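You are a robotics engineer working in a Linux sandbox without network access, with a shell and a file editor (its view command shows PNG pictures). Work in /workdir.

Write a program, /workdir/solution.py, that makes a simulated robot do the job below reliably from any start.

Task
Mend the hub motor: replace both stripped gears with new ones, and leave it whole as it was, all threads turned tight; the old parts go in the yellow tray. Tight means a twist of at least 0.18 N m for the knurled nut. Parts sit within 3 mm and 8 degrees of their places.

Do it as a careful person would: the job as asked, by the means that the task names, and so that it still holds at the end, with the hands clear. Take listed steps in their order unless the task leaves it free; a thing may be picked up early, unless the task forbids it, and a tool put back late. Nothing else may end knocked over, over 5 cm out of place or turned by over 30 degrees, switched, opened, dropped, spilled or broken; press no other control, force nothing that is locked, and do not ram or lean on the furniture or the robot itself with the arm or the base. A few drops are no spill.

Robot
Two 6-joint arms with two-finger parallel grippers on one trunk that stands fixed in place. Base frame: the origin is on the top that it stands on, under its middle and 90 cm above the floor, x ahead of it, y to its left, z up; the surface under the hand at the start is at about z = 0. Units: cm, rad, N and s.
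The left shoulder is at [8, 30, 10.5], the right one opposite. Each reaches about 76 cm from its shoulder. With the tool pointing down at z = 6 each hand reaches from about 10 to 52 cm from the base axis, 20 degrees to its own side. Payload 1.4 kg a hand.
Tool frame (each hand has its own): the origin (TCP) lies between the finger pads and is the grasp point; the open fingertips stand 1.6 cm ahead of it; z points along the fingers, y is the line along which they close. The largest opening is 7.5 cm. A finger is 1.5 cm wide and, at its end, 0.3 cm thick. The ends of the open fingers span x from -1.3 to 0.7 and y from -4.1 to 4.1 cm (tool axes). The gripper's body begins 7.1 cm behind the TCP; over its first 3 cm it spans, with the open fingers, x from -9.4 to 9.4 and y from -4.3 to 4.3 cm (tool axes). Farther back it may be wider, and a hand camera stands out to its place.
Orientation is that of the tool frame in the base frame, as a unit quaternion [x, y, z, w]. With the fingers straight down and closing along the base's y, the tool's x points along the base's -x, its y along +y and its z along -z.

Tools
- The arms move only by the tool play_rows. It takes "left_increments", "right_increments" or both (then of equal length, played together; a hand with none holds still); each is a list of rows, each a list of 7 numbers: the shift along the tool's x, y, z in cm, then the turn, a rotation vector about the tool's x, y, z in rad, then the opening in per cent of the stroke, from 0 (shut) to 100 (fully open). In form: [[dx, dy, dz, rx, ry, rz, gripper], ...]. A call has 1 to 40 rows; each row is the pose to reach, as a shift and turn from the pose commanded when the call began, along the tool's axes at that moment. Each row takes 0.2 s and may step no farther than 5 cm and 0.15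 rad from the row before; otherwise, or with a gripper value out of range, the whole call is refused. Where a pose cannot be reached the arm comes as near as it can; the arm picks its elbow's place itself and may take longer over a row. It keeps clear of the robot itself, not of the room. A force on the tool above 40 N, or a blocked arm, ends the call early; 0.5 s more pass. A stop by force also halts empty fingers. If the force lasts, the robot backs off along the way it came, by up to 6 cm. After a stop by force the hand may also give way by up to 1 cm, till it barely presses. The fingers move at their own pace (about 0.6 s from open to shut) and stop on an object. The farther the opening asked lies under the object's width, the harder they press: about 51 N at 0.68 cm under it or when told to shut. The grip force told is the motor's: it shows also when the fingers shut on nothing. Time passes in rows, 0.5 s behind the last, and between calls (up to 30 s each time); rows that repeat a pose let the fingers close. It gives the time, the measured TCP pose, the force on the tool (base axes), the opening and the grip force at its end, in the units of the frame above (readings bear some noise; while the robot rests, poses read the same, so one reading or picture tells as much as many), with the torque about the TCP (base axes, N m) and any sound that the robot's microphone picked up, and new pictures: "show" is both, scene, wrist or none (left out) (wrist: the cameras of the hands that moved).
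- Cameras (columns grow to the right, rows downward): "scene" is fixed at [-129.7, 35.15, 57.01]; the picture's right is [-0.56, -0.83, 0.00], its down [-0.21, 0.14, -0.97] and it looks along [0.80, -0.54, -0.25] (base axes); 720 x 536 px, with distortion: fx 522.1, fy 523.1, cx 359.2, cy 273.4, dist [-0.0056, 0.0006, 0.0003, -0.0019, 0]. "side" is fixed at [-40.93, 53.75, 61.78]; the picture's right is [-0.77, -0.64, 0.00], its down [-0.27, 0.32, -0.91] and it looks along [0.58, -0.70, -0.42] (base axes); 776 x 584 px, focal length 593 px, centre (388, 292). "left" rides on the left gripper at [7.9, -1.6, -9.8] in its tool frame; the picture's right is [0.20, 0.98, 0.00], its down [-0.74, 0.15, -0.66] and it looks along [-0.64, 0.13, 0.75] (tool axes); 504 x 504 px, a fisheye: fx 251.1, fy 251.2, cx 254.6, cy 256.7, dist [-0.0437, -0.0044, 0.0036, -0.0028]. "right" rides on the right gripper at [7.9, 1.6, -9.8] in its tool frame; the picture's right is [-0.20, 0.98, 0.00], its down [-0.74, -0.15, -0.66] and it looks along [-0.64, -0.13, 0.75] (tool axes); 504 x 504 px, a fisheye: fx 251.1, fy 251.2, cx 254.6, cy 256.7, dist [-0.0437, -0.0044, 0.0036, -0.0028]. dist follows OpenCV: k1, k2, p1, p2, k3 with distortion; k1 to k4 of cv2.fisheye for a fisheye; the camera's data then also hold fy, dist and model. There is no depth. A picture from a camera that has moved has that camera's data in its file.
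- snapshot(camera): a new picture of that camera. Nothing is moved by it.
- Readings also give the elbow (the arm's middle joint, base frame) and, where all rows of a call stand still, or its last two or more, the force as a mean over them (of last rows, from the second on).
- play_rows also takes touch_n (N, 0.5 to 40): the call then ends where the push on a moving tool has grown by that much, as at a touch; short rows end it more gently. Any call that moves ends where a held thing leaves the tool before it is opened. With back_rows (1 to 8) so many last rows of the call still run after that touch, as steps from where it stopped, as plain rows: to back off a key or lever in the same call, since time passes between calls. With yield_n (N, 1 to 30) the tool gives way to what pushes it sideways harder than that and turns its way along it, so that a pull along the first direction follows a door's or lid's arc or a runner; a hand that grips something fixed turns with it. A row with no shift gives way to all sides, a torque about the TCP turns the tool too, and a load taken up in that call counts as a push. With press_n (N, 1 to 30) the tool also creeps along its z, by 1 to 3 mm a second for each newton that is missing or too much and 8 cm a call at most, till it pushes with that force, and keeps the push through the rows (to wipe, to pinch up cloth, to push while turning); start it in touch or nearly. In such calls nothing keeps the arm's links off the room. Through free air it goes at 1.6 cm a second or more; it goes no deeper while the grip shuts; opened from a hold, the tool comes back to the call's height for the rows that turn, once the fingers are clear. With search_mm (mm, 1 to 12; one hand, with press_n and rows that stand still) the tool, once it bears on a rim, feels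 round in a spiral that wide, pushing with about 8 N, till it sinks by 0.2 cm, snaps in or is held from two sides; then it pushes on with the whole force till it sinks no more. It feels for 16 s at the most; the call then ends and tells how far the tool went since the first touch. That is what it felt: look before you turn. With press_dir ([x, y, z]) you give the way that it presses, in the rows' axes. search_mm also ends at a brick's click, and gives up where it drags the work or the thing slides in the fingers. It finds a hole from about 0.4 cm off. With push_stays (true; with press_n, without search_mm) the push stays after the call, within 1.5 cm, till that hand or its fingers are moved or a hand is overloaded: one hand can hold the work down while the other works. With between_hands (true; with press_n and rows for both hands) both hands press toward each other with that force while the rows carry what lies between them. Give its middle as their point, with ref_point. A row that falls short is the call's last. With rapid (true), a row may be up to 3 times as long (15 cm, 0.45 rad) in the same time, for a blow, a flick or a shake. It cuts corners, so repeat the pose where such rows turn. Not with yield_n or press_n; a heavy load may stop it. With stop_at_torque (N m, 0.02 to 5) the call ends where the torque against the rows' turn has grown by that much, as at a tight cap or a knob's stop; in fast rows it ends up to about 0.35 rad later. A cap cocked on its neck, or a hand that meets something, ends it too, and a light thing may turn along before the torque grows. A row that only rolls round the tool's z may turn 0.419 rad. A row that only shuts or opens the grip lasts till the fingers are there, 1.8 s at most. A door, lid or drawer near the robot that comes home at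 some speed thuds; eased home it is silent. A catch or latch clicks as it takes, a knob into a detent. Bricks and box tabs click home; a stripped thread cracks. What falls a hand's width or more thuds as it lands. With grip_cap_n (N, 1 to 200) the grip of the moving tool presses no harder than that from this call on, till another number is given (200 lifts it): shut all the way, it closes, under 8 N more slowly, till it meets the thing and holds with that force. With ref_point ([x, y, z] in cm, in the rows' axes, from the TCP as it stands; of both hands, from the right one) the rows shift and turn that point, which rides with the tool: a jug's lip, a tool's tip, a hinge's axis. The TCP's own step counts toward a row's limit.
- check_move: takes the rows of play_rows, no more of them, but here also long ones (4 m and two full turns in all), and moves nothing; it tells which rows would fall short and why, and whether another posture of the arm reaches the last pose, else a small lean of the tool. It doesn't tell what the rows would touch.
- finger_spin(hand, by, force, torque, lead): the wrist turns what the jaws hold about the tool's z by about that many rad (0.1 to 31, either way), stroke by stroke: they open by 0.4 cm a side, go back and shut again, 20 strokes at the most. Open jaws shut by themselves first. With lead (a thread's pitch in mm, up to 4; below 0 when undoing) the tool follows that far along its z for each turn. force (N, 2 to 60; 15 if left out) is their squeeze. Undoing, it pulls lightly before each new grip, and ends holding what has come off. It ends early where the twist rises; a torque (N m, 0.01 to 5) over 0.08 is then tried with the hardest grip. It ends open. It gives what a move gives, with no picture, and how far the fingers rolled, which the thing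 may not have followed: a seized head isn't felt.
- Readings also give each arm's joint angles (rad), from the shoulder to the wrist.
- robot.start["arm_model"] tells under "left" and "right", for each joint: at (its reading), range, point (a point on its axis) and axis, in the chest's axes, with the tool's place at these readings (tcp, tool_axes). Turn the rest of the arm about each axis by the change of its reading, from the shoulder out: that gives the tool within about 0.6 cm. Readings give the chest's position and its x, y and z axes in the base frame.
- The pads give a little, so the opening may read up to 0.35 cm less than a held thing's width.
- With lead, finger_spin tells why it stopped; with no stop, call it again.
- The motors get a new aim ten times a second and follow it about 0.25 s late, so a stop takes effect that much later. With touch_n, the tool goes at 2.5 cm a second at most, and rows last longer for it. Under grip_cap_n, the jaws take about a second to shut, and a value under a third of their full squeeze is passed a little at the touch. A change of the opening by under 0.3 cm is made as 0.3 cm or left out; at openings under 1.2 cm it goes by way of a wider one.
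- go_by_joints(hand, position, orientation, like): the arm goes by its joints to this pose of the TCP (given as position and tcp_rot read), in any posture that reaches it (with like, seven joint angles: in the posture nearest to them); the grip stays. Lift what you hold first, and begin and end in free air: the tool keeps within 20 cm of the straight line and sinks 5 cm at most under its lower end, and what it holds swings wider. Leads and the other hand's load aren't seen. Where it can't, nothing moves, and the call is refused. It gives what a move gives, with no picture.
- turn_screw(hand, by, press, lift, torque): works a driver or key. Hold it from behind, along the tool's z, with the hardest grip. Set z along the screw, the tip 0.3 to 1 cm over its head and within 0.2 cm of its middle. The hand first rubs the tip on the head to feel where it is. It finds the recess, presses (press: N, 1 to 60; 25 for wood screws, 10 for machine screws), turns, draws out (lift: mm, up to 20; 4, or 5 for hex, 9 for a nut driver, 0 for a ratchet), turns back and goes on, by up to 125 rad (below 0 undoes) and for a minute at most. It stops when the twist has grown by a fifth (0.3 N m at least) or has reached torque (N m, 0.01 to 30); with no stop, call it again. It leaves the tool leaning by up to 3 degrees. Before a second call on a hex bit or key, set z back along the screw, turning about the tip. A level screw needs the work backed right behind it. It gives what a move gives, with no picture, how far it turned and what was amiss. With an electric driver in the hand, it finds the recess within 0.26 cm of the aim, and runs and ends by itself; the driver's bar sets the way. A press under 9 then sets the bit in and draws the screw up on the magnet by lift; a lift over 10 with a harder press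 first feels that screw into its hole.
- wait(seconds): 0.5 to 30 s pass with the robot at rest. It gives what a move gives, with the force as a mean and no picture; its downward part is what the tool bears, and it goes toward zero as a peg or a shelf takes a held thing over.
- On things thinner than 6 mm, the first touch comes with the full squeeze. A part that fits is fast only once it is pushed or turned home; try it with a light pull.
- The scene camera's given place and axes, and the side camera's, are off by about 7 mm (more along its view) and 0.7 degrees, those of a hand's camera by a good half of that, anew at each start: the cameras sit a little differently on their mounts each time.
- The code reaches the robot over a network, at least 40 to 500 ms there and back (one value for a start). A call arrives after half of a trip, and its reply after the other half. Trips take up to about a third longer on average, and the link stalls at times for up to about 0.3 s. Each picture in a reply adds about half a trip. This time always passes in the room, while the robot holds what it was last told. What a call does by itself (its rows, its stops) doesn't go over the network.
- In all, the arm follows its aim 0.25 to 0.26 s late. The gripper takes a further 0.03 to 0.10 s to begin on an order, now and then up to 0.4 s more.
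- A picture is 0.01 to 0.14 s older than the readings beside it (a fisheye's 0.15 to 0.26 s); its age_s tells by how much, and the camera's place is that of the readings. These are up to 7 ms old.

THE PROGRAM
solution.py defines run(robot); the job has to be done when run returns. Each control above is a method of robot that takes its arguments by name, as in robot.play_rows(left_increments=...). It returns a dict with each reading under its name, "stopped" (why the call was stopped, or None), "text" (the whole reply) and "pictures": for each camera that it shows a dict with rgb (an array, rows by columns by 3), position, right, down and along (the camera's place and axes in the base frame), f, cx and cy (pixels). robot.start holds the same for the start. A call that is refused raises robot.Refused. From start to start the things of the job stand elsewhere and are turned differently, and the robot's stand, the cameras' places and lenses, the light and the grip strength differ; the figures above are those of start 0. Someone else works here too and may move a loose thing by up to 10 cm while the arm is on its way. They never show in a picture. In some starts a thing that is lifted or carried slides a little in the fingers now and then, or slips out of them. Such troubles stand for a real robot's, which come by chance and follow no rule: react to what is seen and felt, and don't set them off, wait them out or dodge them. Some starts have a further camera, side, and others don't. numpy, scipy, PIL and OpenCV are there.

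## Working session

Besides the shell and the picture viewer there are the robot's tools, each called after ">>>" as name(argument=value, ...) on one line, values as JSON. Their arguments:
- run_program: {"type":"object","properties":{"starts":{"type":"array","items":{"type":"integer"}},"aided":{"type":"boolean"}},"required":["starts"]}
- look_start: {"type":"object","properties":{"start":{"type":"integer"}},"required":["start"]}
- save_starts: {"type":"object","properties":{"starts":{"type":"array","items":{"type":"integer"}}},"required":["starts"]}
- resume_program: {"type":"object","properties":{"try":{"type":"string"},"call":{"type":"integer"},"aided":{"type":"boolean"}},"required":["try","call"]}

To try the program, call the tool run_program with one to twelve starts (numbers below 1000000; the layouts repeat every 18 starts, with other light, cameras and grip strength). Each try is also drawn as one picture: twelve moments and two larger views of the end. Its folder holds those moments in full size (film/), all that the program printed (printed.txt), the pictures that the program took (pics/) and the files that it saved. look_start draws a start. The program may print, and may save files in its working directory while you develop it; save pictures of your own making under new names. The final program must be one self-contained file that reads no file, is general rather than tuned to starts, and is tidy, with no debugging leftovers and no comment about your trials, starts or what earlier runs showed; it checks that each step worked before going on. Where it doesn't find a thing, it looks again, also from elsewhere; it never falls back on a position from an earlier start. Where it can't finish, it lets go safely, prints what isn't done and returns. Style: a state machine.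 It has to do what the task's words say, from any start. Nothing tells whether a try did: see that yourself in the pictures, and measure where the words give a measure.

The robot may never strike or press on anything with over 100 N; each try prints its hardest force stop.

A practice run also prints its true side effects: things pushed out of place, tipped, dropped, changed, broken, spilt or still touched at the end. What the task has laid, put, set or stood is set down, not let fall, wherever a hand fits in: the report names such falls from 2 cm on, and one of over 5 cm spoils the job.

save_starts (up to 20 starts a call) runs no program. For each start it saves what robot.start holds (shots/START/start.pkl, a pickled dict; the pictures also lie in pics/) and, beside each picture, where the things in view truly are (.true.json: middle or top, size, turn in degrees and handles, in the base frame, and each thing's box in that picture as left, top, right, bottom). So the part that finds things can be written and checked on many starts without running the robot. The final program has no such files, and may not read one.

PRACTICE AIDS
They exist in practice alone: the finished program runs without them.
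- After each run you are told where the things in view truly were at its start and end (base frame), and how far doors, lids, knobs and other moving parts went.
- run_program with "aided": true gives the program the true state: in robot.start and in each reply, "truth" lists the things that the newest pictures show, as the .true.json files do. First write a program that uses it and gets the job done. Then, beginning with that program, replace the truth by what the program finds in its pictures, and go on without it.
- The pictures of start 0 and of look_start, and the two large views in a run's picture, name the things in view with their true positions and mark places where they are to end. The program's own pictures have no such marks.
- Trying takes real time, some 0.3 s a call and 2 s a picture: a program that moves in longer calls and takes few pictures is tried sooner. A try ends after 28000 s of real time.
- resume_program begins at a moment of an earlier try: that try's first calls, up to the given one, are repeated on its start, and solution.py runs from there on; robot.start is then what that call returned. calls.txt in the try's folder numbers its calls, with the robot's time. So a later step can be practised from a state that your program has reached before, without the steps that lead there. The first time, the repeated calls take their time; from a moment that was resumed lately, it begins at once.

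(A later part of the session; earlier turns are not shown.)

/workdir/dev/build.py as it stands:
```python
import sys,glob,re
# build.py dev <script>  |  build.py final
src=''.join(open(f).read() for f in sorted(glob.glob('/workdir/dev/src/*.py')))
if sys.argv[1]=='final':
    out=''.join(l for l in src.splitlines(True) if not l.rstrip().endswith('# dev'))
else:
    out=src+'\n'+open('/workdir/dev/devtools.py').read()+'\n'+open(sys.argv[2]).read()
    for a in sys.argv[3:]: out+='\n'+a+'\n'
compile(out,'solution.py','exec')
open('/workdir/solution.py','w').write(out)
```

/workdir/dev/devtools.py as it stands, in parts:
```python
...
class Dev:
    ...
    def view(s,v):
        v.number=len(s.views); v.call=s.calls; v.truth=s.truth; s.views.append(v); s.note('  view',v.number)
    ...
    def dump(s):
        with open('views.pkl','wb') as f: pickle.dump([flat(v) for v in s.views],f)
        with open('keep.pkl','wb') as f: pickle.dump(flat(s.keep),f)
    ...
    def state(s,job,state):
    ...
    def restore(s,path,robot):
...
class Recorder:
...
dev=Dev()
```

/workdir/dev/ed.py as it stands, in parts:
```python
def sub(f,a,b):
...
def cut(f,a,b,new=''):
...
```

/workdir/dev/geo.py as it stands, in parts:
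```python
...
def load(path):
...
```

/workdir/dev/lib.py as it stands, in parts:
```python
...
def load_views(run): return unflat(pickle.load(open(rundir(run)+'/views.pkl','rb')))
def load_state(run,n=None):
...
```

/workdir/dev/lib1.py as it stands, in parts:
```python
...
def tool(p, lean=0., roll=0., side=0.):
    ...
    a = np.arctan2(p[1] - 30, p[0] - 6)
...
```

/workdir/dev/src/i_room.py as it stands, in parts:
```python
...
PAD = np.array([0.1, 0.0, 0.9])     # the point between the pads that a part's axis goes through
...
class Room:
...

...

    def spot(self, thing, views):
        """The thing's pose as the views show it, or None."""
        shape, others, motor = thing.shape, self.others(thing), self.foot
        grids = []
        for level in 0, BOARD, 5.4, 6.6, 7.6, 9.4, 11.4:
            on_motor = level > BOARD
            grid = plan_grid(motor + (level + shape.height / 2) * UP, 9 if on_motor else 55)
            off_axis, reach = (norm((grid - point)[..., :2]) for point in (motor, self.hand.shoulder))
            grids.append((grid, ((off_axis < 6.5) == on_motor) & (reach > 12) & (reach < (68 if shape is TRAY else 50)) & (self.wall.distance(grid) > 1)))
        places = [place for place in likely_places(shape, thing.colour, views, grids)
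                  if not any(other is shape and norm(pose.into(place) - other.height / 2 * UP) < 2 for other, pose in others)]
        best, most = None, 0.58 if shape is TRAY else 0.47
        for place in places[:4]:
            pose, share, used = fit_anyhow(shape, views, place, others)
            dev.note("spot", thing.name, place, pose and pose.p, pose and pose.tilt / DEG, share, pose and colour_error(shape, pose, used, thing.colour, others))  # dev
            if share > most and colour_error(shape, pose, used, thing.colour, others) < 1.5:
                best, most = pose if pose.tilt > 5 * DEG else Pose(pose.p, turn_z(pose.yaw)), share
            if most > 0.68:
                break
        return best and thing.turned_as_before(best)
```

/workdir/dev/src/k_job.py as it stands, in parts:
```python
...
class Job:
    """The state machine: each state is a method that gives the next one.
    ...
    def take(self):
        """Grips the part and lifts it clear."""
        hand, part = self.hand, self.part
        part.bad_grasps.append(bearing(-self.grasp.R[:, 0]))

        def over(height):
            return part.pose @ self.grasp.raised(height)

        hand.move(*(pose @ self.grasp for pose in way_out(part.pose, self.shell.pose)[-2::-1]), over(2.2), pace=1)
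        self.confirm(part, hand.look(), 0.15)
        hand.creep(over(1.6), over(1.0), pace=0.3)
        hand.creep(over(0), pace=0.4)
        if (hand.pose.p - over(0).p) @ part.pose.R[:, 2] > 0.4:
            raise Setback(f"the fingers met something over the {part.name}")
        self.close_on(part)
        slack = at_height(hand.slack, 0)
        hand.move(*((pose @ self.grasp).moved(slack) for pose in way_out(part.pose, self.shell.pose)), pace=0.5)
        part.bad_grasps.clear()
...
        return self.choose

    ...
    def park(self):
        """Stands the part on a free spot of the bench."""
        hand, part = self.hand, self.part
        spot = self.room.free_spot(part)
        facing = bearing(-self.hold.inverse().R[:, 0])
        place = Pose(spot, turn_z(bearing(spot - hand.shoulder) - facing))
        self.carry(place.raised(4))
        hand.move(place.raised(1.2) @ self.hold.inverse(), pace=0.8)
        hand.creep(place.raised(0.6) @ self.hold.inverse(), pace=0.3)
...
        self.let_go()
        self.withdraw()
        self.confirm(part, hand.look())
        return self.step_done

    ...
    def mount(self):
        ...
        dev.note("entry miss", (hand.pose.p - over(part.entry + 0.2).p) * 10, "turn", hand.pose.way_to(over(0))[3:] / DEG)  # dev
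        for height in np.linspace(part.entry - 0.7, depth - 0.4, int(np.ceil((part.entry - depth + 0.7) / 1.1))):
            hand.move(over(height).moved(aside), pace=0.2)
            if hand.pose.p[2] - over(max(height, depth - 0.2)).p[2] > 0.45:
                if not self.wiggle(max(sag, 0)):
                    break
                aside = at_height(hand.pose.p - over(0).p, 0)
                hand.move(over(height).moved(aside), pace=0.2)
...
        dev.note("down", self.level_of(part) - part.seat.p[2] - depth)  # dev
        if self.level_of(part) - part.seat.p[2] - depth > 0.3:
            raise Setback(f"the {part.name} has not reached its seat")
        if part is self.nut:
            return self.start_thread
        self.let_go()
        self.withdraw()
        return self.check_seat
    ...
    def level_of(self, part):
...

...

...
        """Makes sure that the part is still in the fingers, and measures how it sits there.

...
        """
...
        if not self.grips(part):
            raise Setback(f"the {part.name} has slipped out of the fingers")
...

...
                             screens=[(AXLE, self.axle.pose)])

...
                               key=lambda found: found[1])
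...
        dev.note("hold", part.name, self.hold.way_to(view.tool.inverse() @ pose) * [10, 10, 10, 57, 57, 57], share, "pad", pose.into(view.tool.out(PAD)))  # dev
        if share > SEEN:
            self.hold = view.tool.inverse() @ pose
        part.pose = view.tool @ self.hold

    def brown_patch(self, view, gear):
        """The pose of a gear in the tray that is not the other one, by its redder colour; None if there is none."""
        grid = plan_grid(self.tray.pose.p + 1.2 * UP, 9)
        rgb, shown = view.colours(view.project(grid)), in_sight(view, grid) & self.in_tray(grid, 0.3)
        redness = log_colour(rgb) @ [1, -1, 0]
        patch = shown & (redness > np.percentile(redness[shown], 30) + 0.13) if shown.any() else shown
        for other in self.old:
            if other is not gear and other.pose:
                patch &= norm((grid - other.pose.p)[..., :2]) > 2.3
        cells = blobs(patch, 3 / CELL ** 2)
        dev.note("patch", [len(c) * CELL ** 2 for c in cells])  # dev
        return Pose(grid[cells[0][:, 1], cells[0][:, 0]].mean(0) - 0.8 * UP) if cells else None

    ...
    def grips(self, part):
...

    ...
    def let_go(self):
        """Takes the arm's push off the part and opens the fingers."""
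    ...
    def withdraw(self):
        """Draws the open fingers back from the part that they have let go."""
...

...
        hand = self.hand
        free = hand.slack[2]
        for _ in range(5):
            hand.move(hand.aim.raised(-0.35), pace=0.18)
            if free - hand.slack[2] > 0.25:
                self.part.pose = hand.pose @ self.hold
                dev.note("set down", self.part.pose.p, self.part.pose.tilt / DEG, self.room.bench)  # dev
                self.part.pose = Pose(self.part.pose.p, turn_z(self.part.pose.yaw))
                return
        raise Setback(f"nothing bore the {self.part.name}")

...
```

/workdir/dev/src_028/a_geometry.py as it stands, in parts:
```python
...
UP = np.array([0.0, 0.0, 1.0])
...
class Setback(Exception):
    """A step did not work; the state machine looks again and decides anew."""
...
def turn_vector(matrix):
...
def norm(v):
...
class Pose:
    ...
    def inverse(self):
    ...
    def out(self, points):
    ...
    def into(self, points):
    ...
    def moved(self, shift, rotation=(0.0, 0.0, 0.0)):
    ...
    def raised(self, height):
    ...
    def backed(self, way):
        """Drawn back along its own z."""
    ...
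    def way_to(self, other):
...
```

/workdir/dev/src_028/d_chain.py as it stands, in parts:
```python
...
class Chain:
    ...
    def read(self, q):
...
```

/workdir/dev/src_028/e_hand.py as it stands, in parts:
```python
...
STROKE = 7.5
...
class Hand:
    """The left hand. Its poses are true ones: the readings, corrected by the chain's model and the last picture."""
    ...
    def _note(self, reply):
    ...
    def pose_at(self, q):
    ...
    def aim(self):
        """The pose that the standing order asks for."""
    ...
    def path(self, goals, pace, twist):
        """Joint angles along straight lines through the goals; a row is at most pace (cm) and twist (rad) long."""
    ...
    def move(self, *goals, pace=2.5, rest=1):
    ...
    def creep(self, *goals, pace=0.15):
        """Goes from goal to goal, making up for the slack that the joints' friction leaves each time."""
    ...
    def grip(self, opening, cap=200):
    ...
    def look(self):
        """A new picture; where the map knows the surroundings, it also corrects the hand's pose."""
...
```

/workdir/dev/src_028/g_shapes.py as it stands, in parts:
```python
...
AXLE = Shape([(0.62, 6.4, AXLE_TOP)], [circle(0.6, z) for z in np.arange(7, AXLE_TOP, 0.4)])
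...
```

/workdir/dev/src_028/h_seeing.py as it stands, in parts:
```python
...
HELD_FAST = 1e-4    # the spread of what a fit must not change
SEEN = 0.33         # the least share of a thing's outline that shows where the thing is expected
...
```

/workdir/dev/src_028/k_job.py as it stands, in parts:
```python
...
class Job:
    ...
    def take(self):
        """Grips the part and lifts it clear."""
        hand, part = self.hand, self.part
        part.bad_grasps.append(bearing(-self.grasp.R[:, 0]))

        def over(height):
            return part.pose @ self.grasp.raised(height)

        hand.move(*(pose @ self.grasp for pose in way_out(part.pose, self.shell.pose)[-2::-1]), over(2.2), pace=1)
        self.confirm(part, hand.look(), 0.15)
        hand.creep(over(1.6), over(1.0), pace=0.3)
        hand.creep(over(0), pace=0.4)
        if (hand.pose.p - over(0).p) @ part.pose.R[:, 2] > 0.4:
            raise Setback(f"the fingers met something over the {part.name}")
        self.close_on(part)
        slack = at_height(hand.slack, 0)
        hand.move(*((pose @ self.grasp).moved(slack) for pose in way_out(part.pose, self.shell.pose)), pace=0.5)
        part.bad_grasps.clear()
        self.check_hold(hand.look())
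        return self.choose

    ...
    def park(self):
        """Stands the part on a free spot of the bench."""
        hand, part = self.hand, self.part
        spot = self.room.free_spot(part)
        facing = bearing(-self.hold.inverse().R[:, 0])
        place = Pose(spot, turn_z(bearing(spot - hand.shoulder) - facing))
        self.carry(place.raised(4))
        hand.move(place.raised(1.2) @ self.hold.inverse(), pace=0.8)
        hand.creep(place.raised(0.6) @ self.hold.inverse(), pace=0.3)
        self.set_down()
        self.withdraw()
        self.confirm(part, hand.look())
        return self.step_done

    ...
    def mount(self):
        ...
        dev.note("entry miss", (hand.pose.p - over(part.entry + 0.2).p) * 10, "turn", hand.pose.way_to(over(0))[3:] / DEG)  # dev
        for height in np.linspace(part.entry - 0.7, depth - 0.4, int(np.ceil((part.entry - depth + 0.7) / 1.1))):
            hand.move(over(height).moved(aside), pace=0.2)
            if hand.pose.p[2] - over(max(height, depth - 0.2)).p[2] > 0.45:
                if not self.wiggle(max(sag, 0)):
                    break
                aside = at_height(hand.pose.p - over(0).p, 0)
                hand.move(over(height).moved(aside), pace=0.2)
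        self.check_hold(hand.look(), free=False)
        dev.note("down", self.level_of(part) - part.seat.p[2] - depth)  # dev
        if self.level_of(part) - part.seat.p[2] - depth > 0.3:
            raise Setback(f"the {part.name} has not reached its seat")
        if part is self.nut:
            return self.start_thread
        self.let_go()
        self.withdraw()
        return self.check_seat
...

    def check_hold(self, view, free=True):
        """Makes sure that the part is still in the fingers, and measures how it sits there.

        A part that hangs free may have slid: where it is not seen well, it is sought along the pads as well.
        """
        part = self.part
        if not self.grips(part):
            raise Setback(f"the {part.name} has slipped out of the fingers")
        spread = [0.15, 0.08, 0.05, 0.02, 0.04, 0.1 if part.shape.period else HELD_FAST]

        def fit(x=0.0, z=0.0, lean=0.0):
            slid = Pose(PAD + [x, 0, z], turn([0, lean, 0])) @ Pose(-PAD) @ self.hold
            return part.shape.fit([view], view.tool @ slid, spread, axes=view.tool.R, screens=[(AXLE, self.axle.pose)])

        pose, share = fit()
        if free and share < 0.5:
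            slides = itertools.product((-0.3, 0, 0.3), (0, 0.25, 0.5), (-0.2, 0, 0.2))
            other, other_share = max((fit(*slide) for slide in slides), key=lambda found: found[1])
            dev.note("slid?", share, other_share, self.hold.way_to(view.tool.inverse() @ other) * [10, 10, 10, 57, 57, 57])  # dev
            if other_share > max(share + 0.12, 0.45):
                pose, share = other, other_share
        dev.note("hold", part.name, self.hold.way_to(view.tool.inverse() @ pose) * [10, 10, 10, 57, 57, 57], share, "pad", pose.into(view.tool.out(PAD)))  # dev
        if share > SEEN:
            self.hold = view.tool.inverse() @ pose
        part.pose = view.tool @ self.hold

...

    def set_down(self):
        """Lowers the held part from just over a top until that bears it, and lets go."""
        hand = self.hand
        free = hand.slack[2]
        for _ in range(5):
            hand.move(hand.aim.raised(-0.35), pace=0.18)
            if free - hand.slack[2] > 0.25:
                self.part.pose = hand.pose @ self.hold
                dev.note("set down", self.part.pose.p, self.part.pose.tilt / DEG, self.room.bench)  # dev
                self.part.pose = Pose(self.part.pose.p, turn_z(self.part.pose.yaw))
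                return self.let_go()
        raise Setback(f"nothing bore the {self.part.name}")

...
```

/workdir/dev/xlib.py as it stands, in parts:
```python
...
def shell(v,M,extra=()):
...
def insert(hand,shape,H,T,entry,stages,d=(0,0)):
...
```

```bash
cd /workdir/dev; cp -r src src_028; cat > p.py <<'EOF'
from ed import *
J='src/k_job.py'
cut(J,'''    def check_hold(self, view, free=True):''','''    def brown_patch(''','''    def check_hold(self, view, lead=-0.05):
        """Makes sure that the part is still in the fingers, and measures how it sits there.

        It is taken to have slid down if its outline fits there better by lead.
        """
        part, shape = self.part, self.part.shape
        if not self.grips(part):
            raise Setback(f"the {part.name} has slipped out of the fingers")
        expected = view.tool @ self.hold

        def fit(guess, spread):
            return shape.fit([view], guess, [*spread, 0.02, 0.04, 0.1 if shape.period else HELD_FAST], axes=view.tool.R,
                             screens=[(AXLE, self.axle.pose)])

        pose, share = fit(expected, (0.15, 0.08, 0.05))
        slides = itertools.product((0.25, 0.5, 0.75, 1.0), (-0.12, 0, 0.12) if shape.period else (0,))
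        slid, slid_share = max((fit(expected.moved(-drop * UP, twist * UP), (0.03, 0.05, 0.15)) for drop, twist in slides),
                               key=lambda found: found[1])
        if slid.p[2] < expected.p[2] - 0.15 and slid_share > max(share + lead, SEEN + 0.1):
            dev.note("slid", share, slid_share)  # dev
            pose, share = slid, slid_share
        dev.note("hold", part.name, self.hold.way_to(view.tool.inverse() @ pose) * [10, 10, 10, 57, 57, 57], share, "pad", pose.into(view.tool.out(PAD)))  # dev
        if share > SEEN:
            self.hold = view.tool.inverse() @ pose
        part.pose = view.tool @ self.hold

''')
sub(J,'''        part.bad_grasps.clear()
        self.check_hold(hand.look())''','''        part.bad_grasps.clear()
        self.check_hold(hand.look(), 0.1)''')
sub(J,'''                    self.check_hold(hand.look())
                    if self.level_of(nut)''','''                    self.check_hold(hand.look(), 0.1)
                    if self.level_of(nut)''')
sub(J,"self.check_hold(hand.look(), free=False)","self.check_hold(hand.look(), 0.2)")
sub(J,'''        hand.creep(place.raised(0.6) @ self.hold.inverse(), pace=0.3)
        self.set_down()
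        self.withdraw()
''','''        hand.creep(place.raised(0.6) @ self.hold.inverse(), pace=0.3)
        self.lower()
        if part.pose.p[2] > spot[2] + 0.62:
            self.room.rule_out(spot, part.shape.radius)
            raise Setback(f"something lies under the {part.name}")
        self.let_go()
        self.withdraw()
''')
sub(J,'''        self.set_down()
        hand.move(hand.aim.backed(6)''','''        self.lower()
        self.let_go()
        hand.move(hand.aim.backed(6)''')
sub(J,'''    def set_down(self):
        """Lowers the held part from just over a top until that bears it, and lets go."""''','''    def lower(self):
        """Lowers the held part from just over a top until that bears it."""''')
sub(J,'''                return self.let_go()
''','''                return
''')
sub('src/i_room.py','''    def spot(self, thing, views):''','''    def rule_out(self, spot, radius):
        self.bare = np.minimum(self.bare, norm(self.grid - spot) - radius)

    def spot(self, thing, views):''')
EOF
python p.py
cat > sab.py <<'EOF'
import traceback
RESUME=None
P_DROP=0.22
def run(robot):
    robot=Recorder(robot)
    try:
        job=dev.restore(RESUME,robot) if RESUME else Job(robot)
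        rng=np.random.default_rng(int(abs(job.hand.read.p.sum())*1e3)+int(job.hand.robot.start['pictures']['left']['rgb'].sum()))
        plain=Hand.play_orders; state={'name':''}
        def play(hand,orders,opening=None,**k):
            if job.hold and state['name'] in('take','park','scrap','mount') and len(orders)>4:
                P=[hand.pose_at(q).p for q in orders]
                if norm(P[-1]-hand.aim.p)>2.4 and (state['name']=='take' or norm((P[-1]-hand.aim.p)[:2])>1.5) and rng.random()<P_DROP*(.5 if state['name']=='take' else 1):
                    n=int(rng.integers(2,len(orders)-1)); k2=min(n+3,len(orders))
                    origin=hand.chain.read(hand.order)
                    if n>36: plain(hand,orders[:n-5]); orders=orders[n-5:]; k2-=n-5; n=5; origin=hand.chain.read(hand.order)
                    ways=[origin.inverse()@hand.chain.read(q) for q in orders[:k2]]
                    rows=[[*w.p.tolist(),*turn_vector(w.R).tolist(),0 if i<n else 100*(job.part.opening-.5)/STROKE] for i,w in enumerate(ways)]
                    dev.note('DROP',job.part.name,state['name'],(hand.pose_at(orders[n])@job.hold).p-job.shell.pose.p)
                    hand._note(robot.play_rows(left_increments=rows)); hand.order=hand.q; hand.in_step=False; hand.opening=job.part.opening
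                    raise Setback('dropped')
            return plain(hand,orders,opening,**k)
        Hand.play_orders=play
        note=dev.state
        def st(j,s):
            state['name']=s.__name__; note(j,s)
            if s.__name__ in('approach','recover') and j.setbacks and j.part: dev.note('TRUTH',[(t['name'],t.get('middle'),t.get('size')) for t in (dev.truth or []) if j.part.name.split()[-1] in t['name']])
        dev.state=st
        job.run()
    except Exception:
        dev.note('CRASH',traceback.format_exc()); print(traceback.format_exc()[-600:])
    finally:
        dev.dump()
EOF
python build.py dev sab.py; python - <<'EOF'
import sys; sys.path.insert(0,'/workdir/dev')
from lib import *
V=load_views('028_start8'); job=load_state('028_start8',343); job.grips=lambda p:True
for n in 345,347: job.check_hold([v for v in V if v.call==n][0])
import glob
for d in sorted(glob.glob('/workdir/runs/0*'))[::-1]:
    try:
        t=[v.truth for v in load_views(d) if v.truth]
    except Exception: continue
    if t: print(d,type(t[-1]),str(t[-1])[:500]); break
    if '026' in d: break
EOF
ls /workdir/shots | head -3; f=$(ls /workdir/shots/*/pics/*left*.true.json | head -1); python -c "
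import json;t=json.load(open('$f'));print(type(t),str(t)[:600])"
```

```text
hold spacer [-0.22  0.35 -0.12 -1.   -1.02  0.  ] 0.5526315789473685 pad [-0.08  0.11  0.69]
hold spacer [ 0.11  0.05 -0.07 -0.53  0.43  0.  ] 0.39473684210526316 pad [-0.07  0.11  0.68]
0
1
10
<class 'dict'> {'time_s': 0.0, 'things': [{'name': 'planet gear', 'centre': [23.5, 15.0, 2.2], 'size': [3.8, 3.9, 2.0], 'yaw': -175.0, 'tilt': 0, 'foot_top_z': [1.2, 3.2], 'box': [73, 62, 132, 121]}, {'name': 'planet gear', 'centre': [38.1, 15.9, 2.2], 'size': [3.8, 3.9, 2.0], 'yaw': 86.0, 'tilt': 0, 'foot_top_z': [1.2, 3.2], 'box': [101, 200, 136, 236]}, {'name': 'motor cover', 'centre': [31.8, 6.3, 8.6], 'size': [11.6, 11.6, 3.6], 'yaw': -90.0, 'tilt': 0, 'foot_top_z': [6.8, 10.4], 'box': [-12, 107, 82, 251]}, {'name': 'seal spacer', 'centre': [31.8, 6.3, 10.9], 'size': [2.4, 2.4, 1.0], 'yaw': -90.0, 'tilt
```

```bash
cd /workdir/dev; python - <<'EOF'
s=open('sab.py').read()
a=s.index("            if s.__name__ in('approach'"); b=s.index("        dev.state=st")
s=s[:a]+"""            if s.__name__ in('approach','recover') and j.setbacks and j.part:
                t=dev.truth or []; t=t.get('things',[]) if isinstance(t,dict) else t
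                dev.note('TRUTH',[(x['name'],x.get('centre'),x.get('tilt')) for x in t if j.part.name.split()[-1] in x['name']])
            if s.__name__=='choose' and j.steps and j.steps[0][0] is not None and len(said)>2 and said[-1]==said[-2]==said[-3]!='dropped':
                part=j.steps[0][0]; dev.note('SKIP',part.name); said.clear(); j.setbacks=0
                if j.hold: j.hand.grip(5); j.hold=None
                j.steps=[x for x in j.steps if x[0] is not part and not (part is j.nut and x[1] in('tighten','review'))]
        said=[]; plain_note=dev.note
        def nt(*a):
            if a[0]=='SETBACK': said.append(str(a[1]))
            if a[0]=='STATE' and a[1]=='step_done': said.clear()
            plain_note(*a)
        dev.note=nt
"""+s[b:]
open('sab.py','w').write(s)
EOF
python build.py dev sab.py && echo ok
```

```text
ok
```

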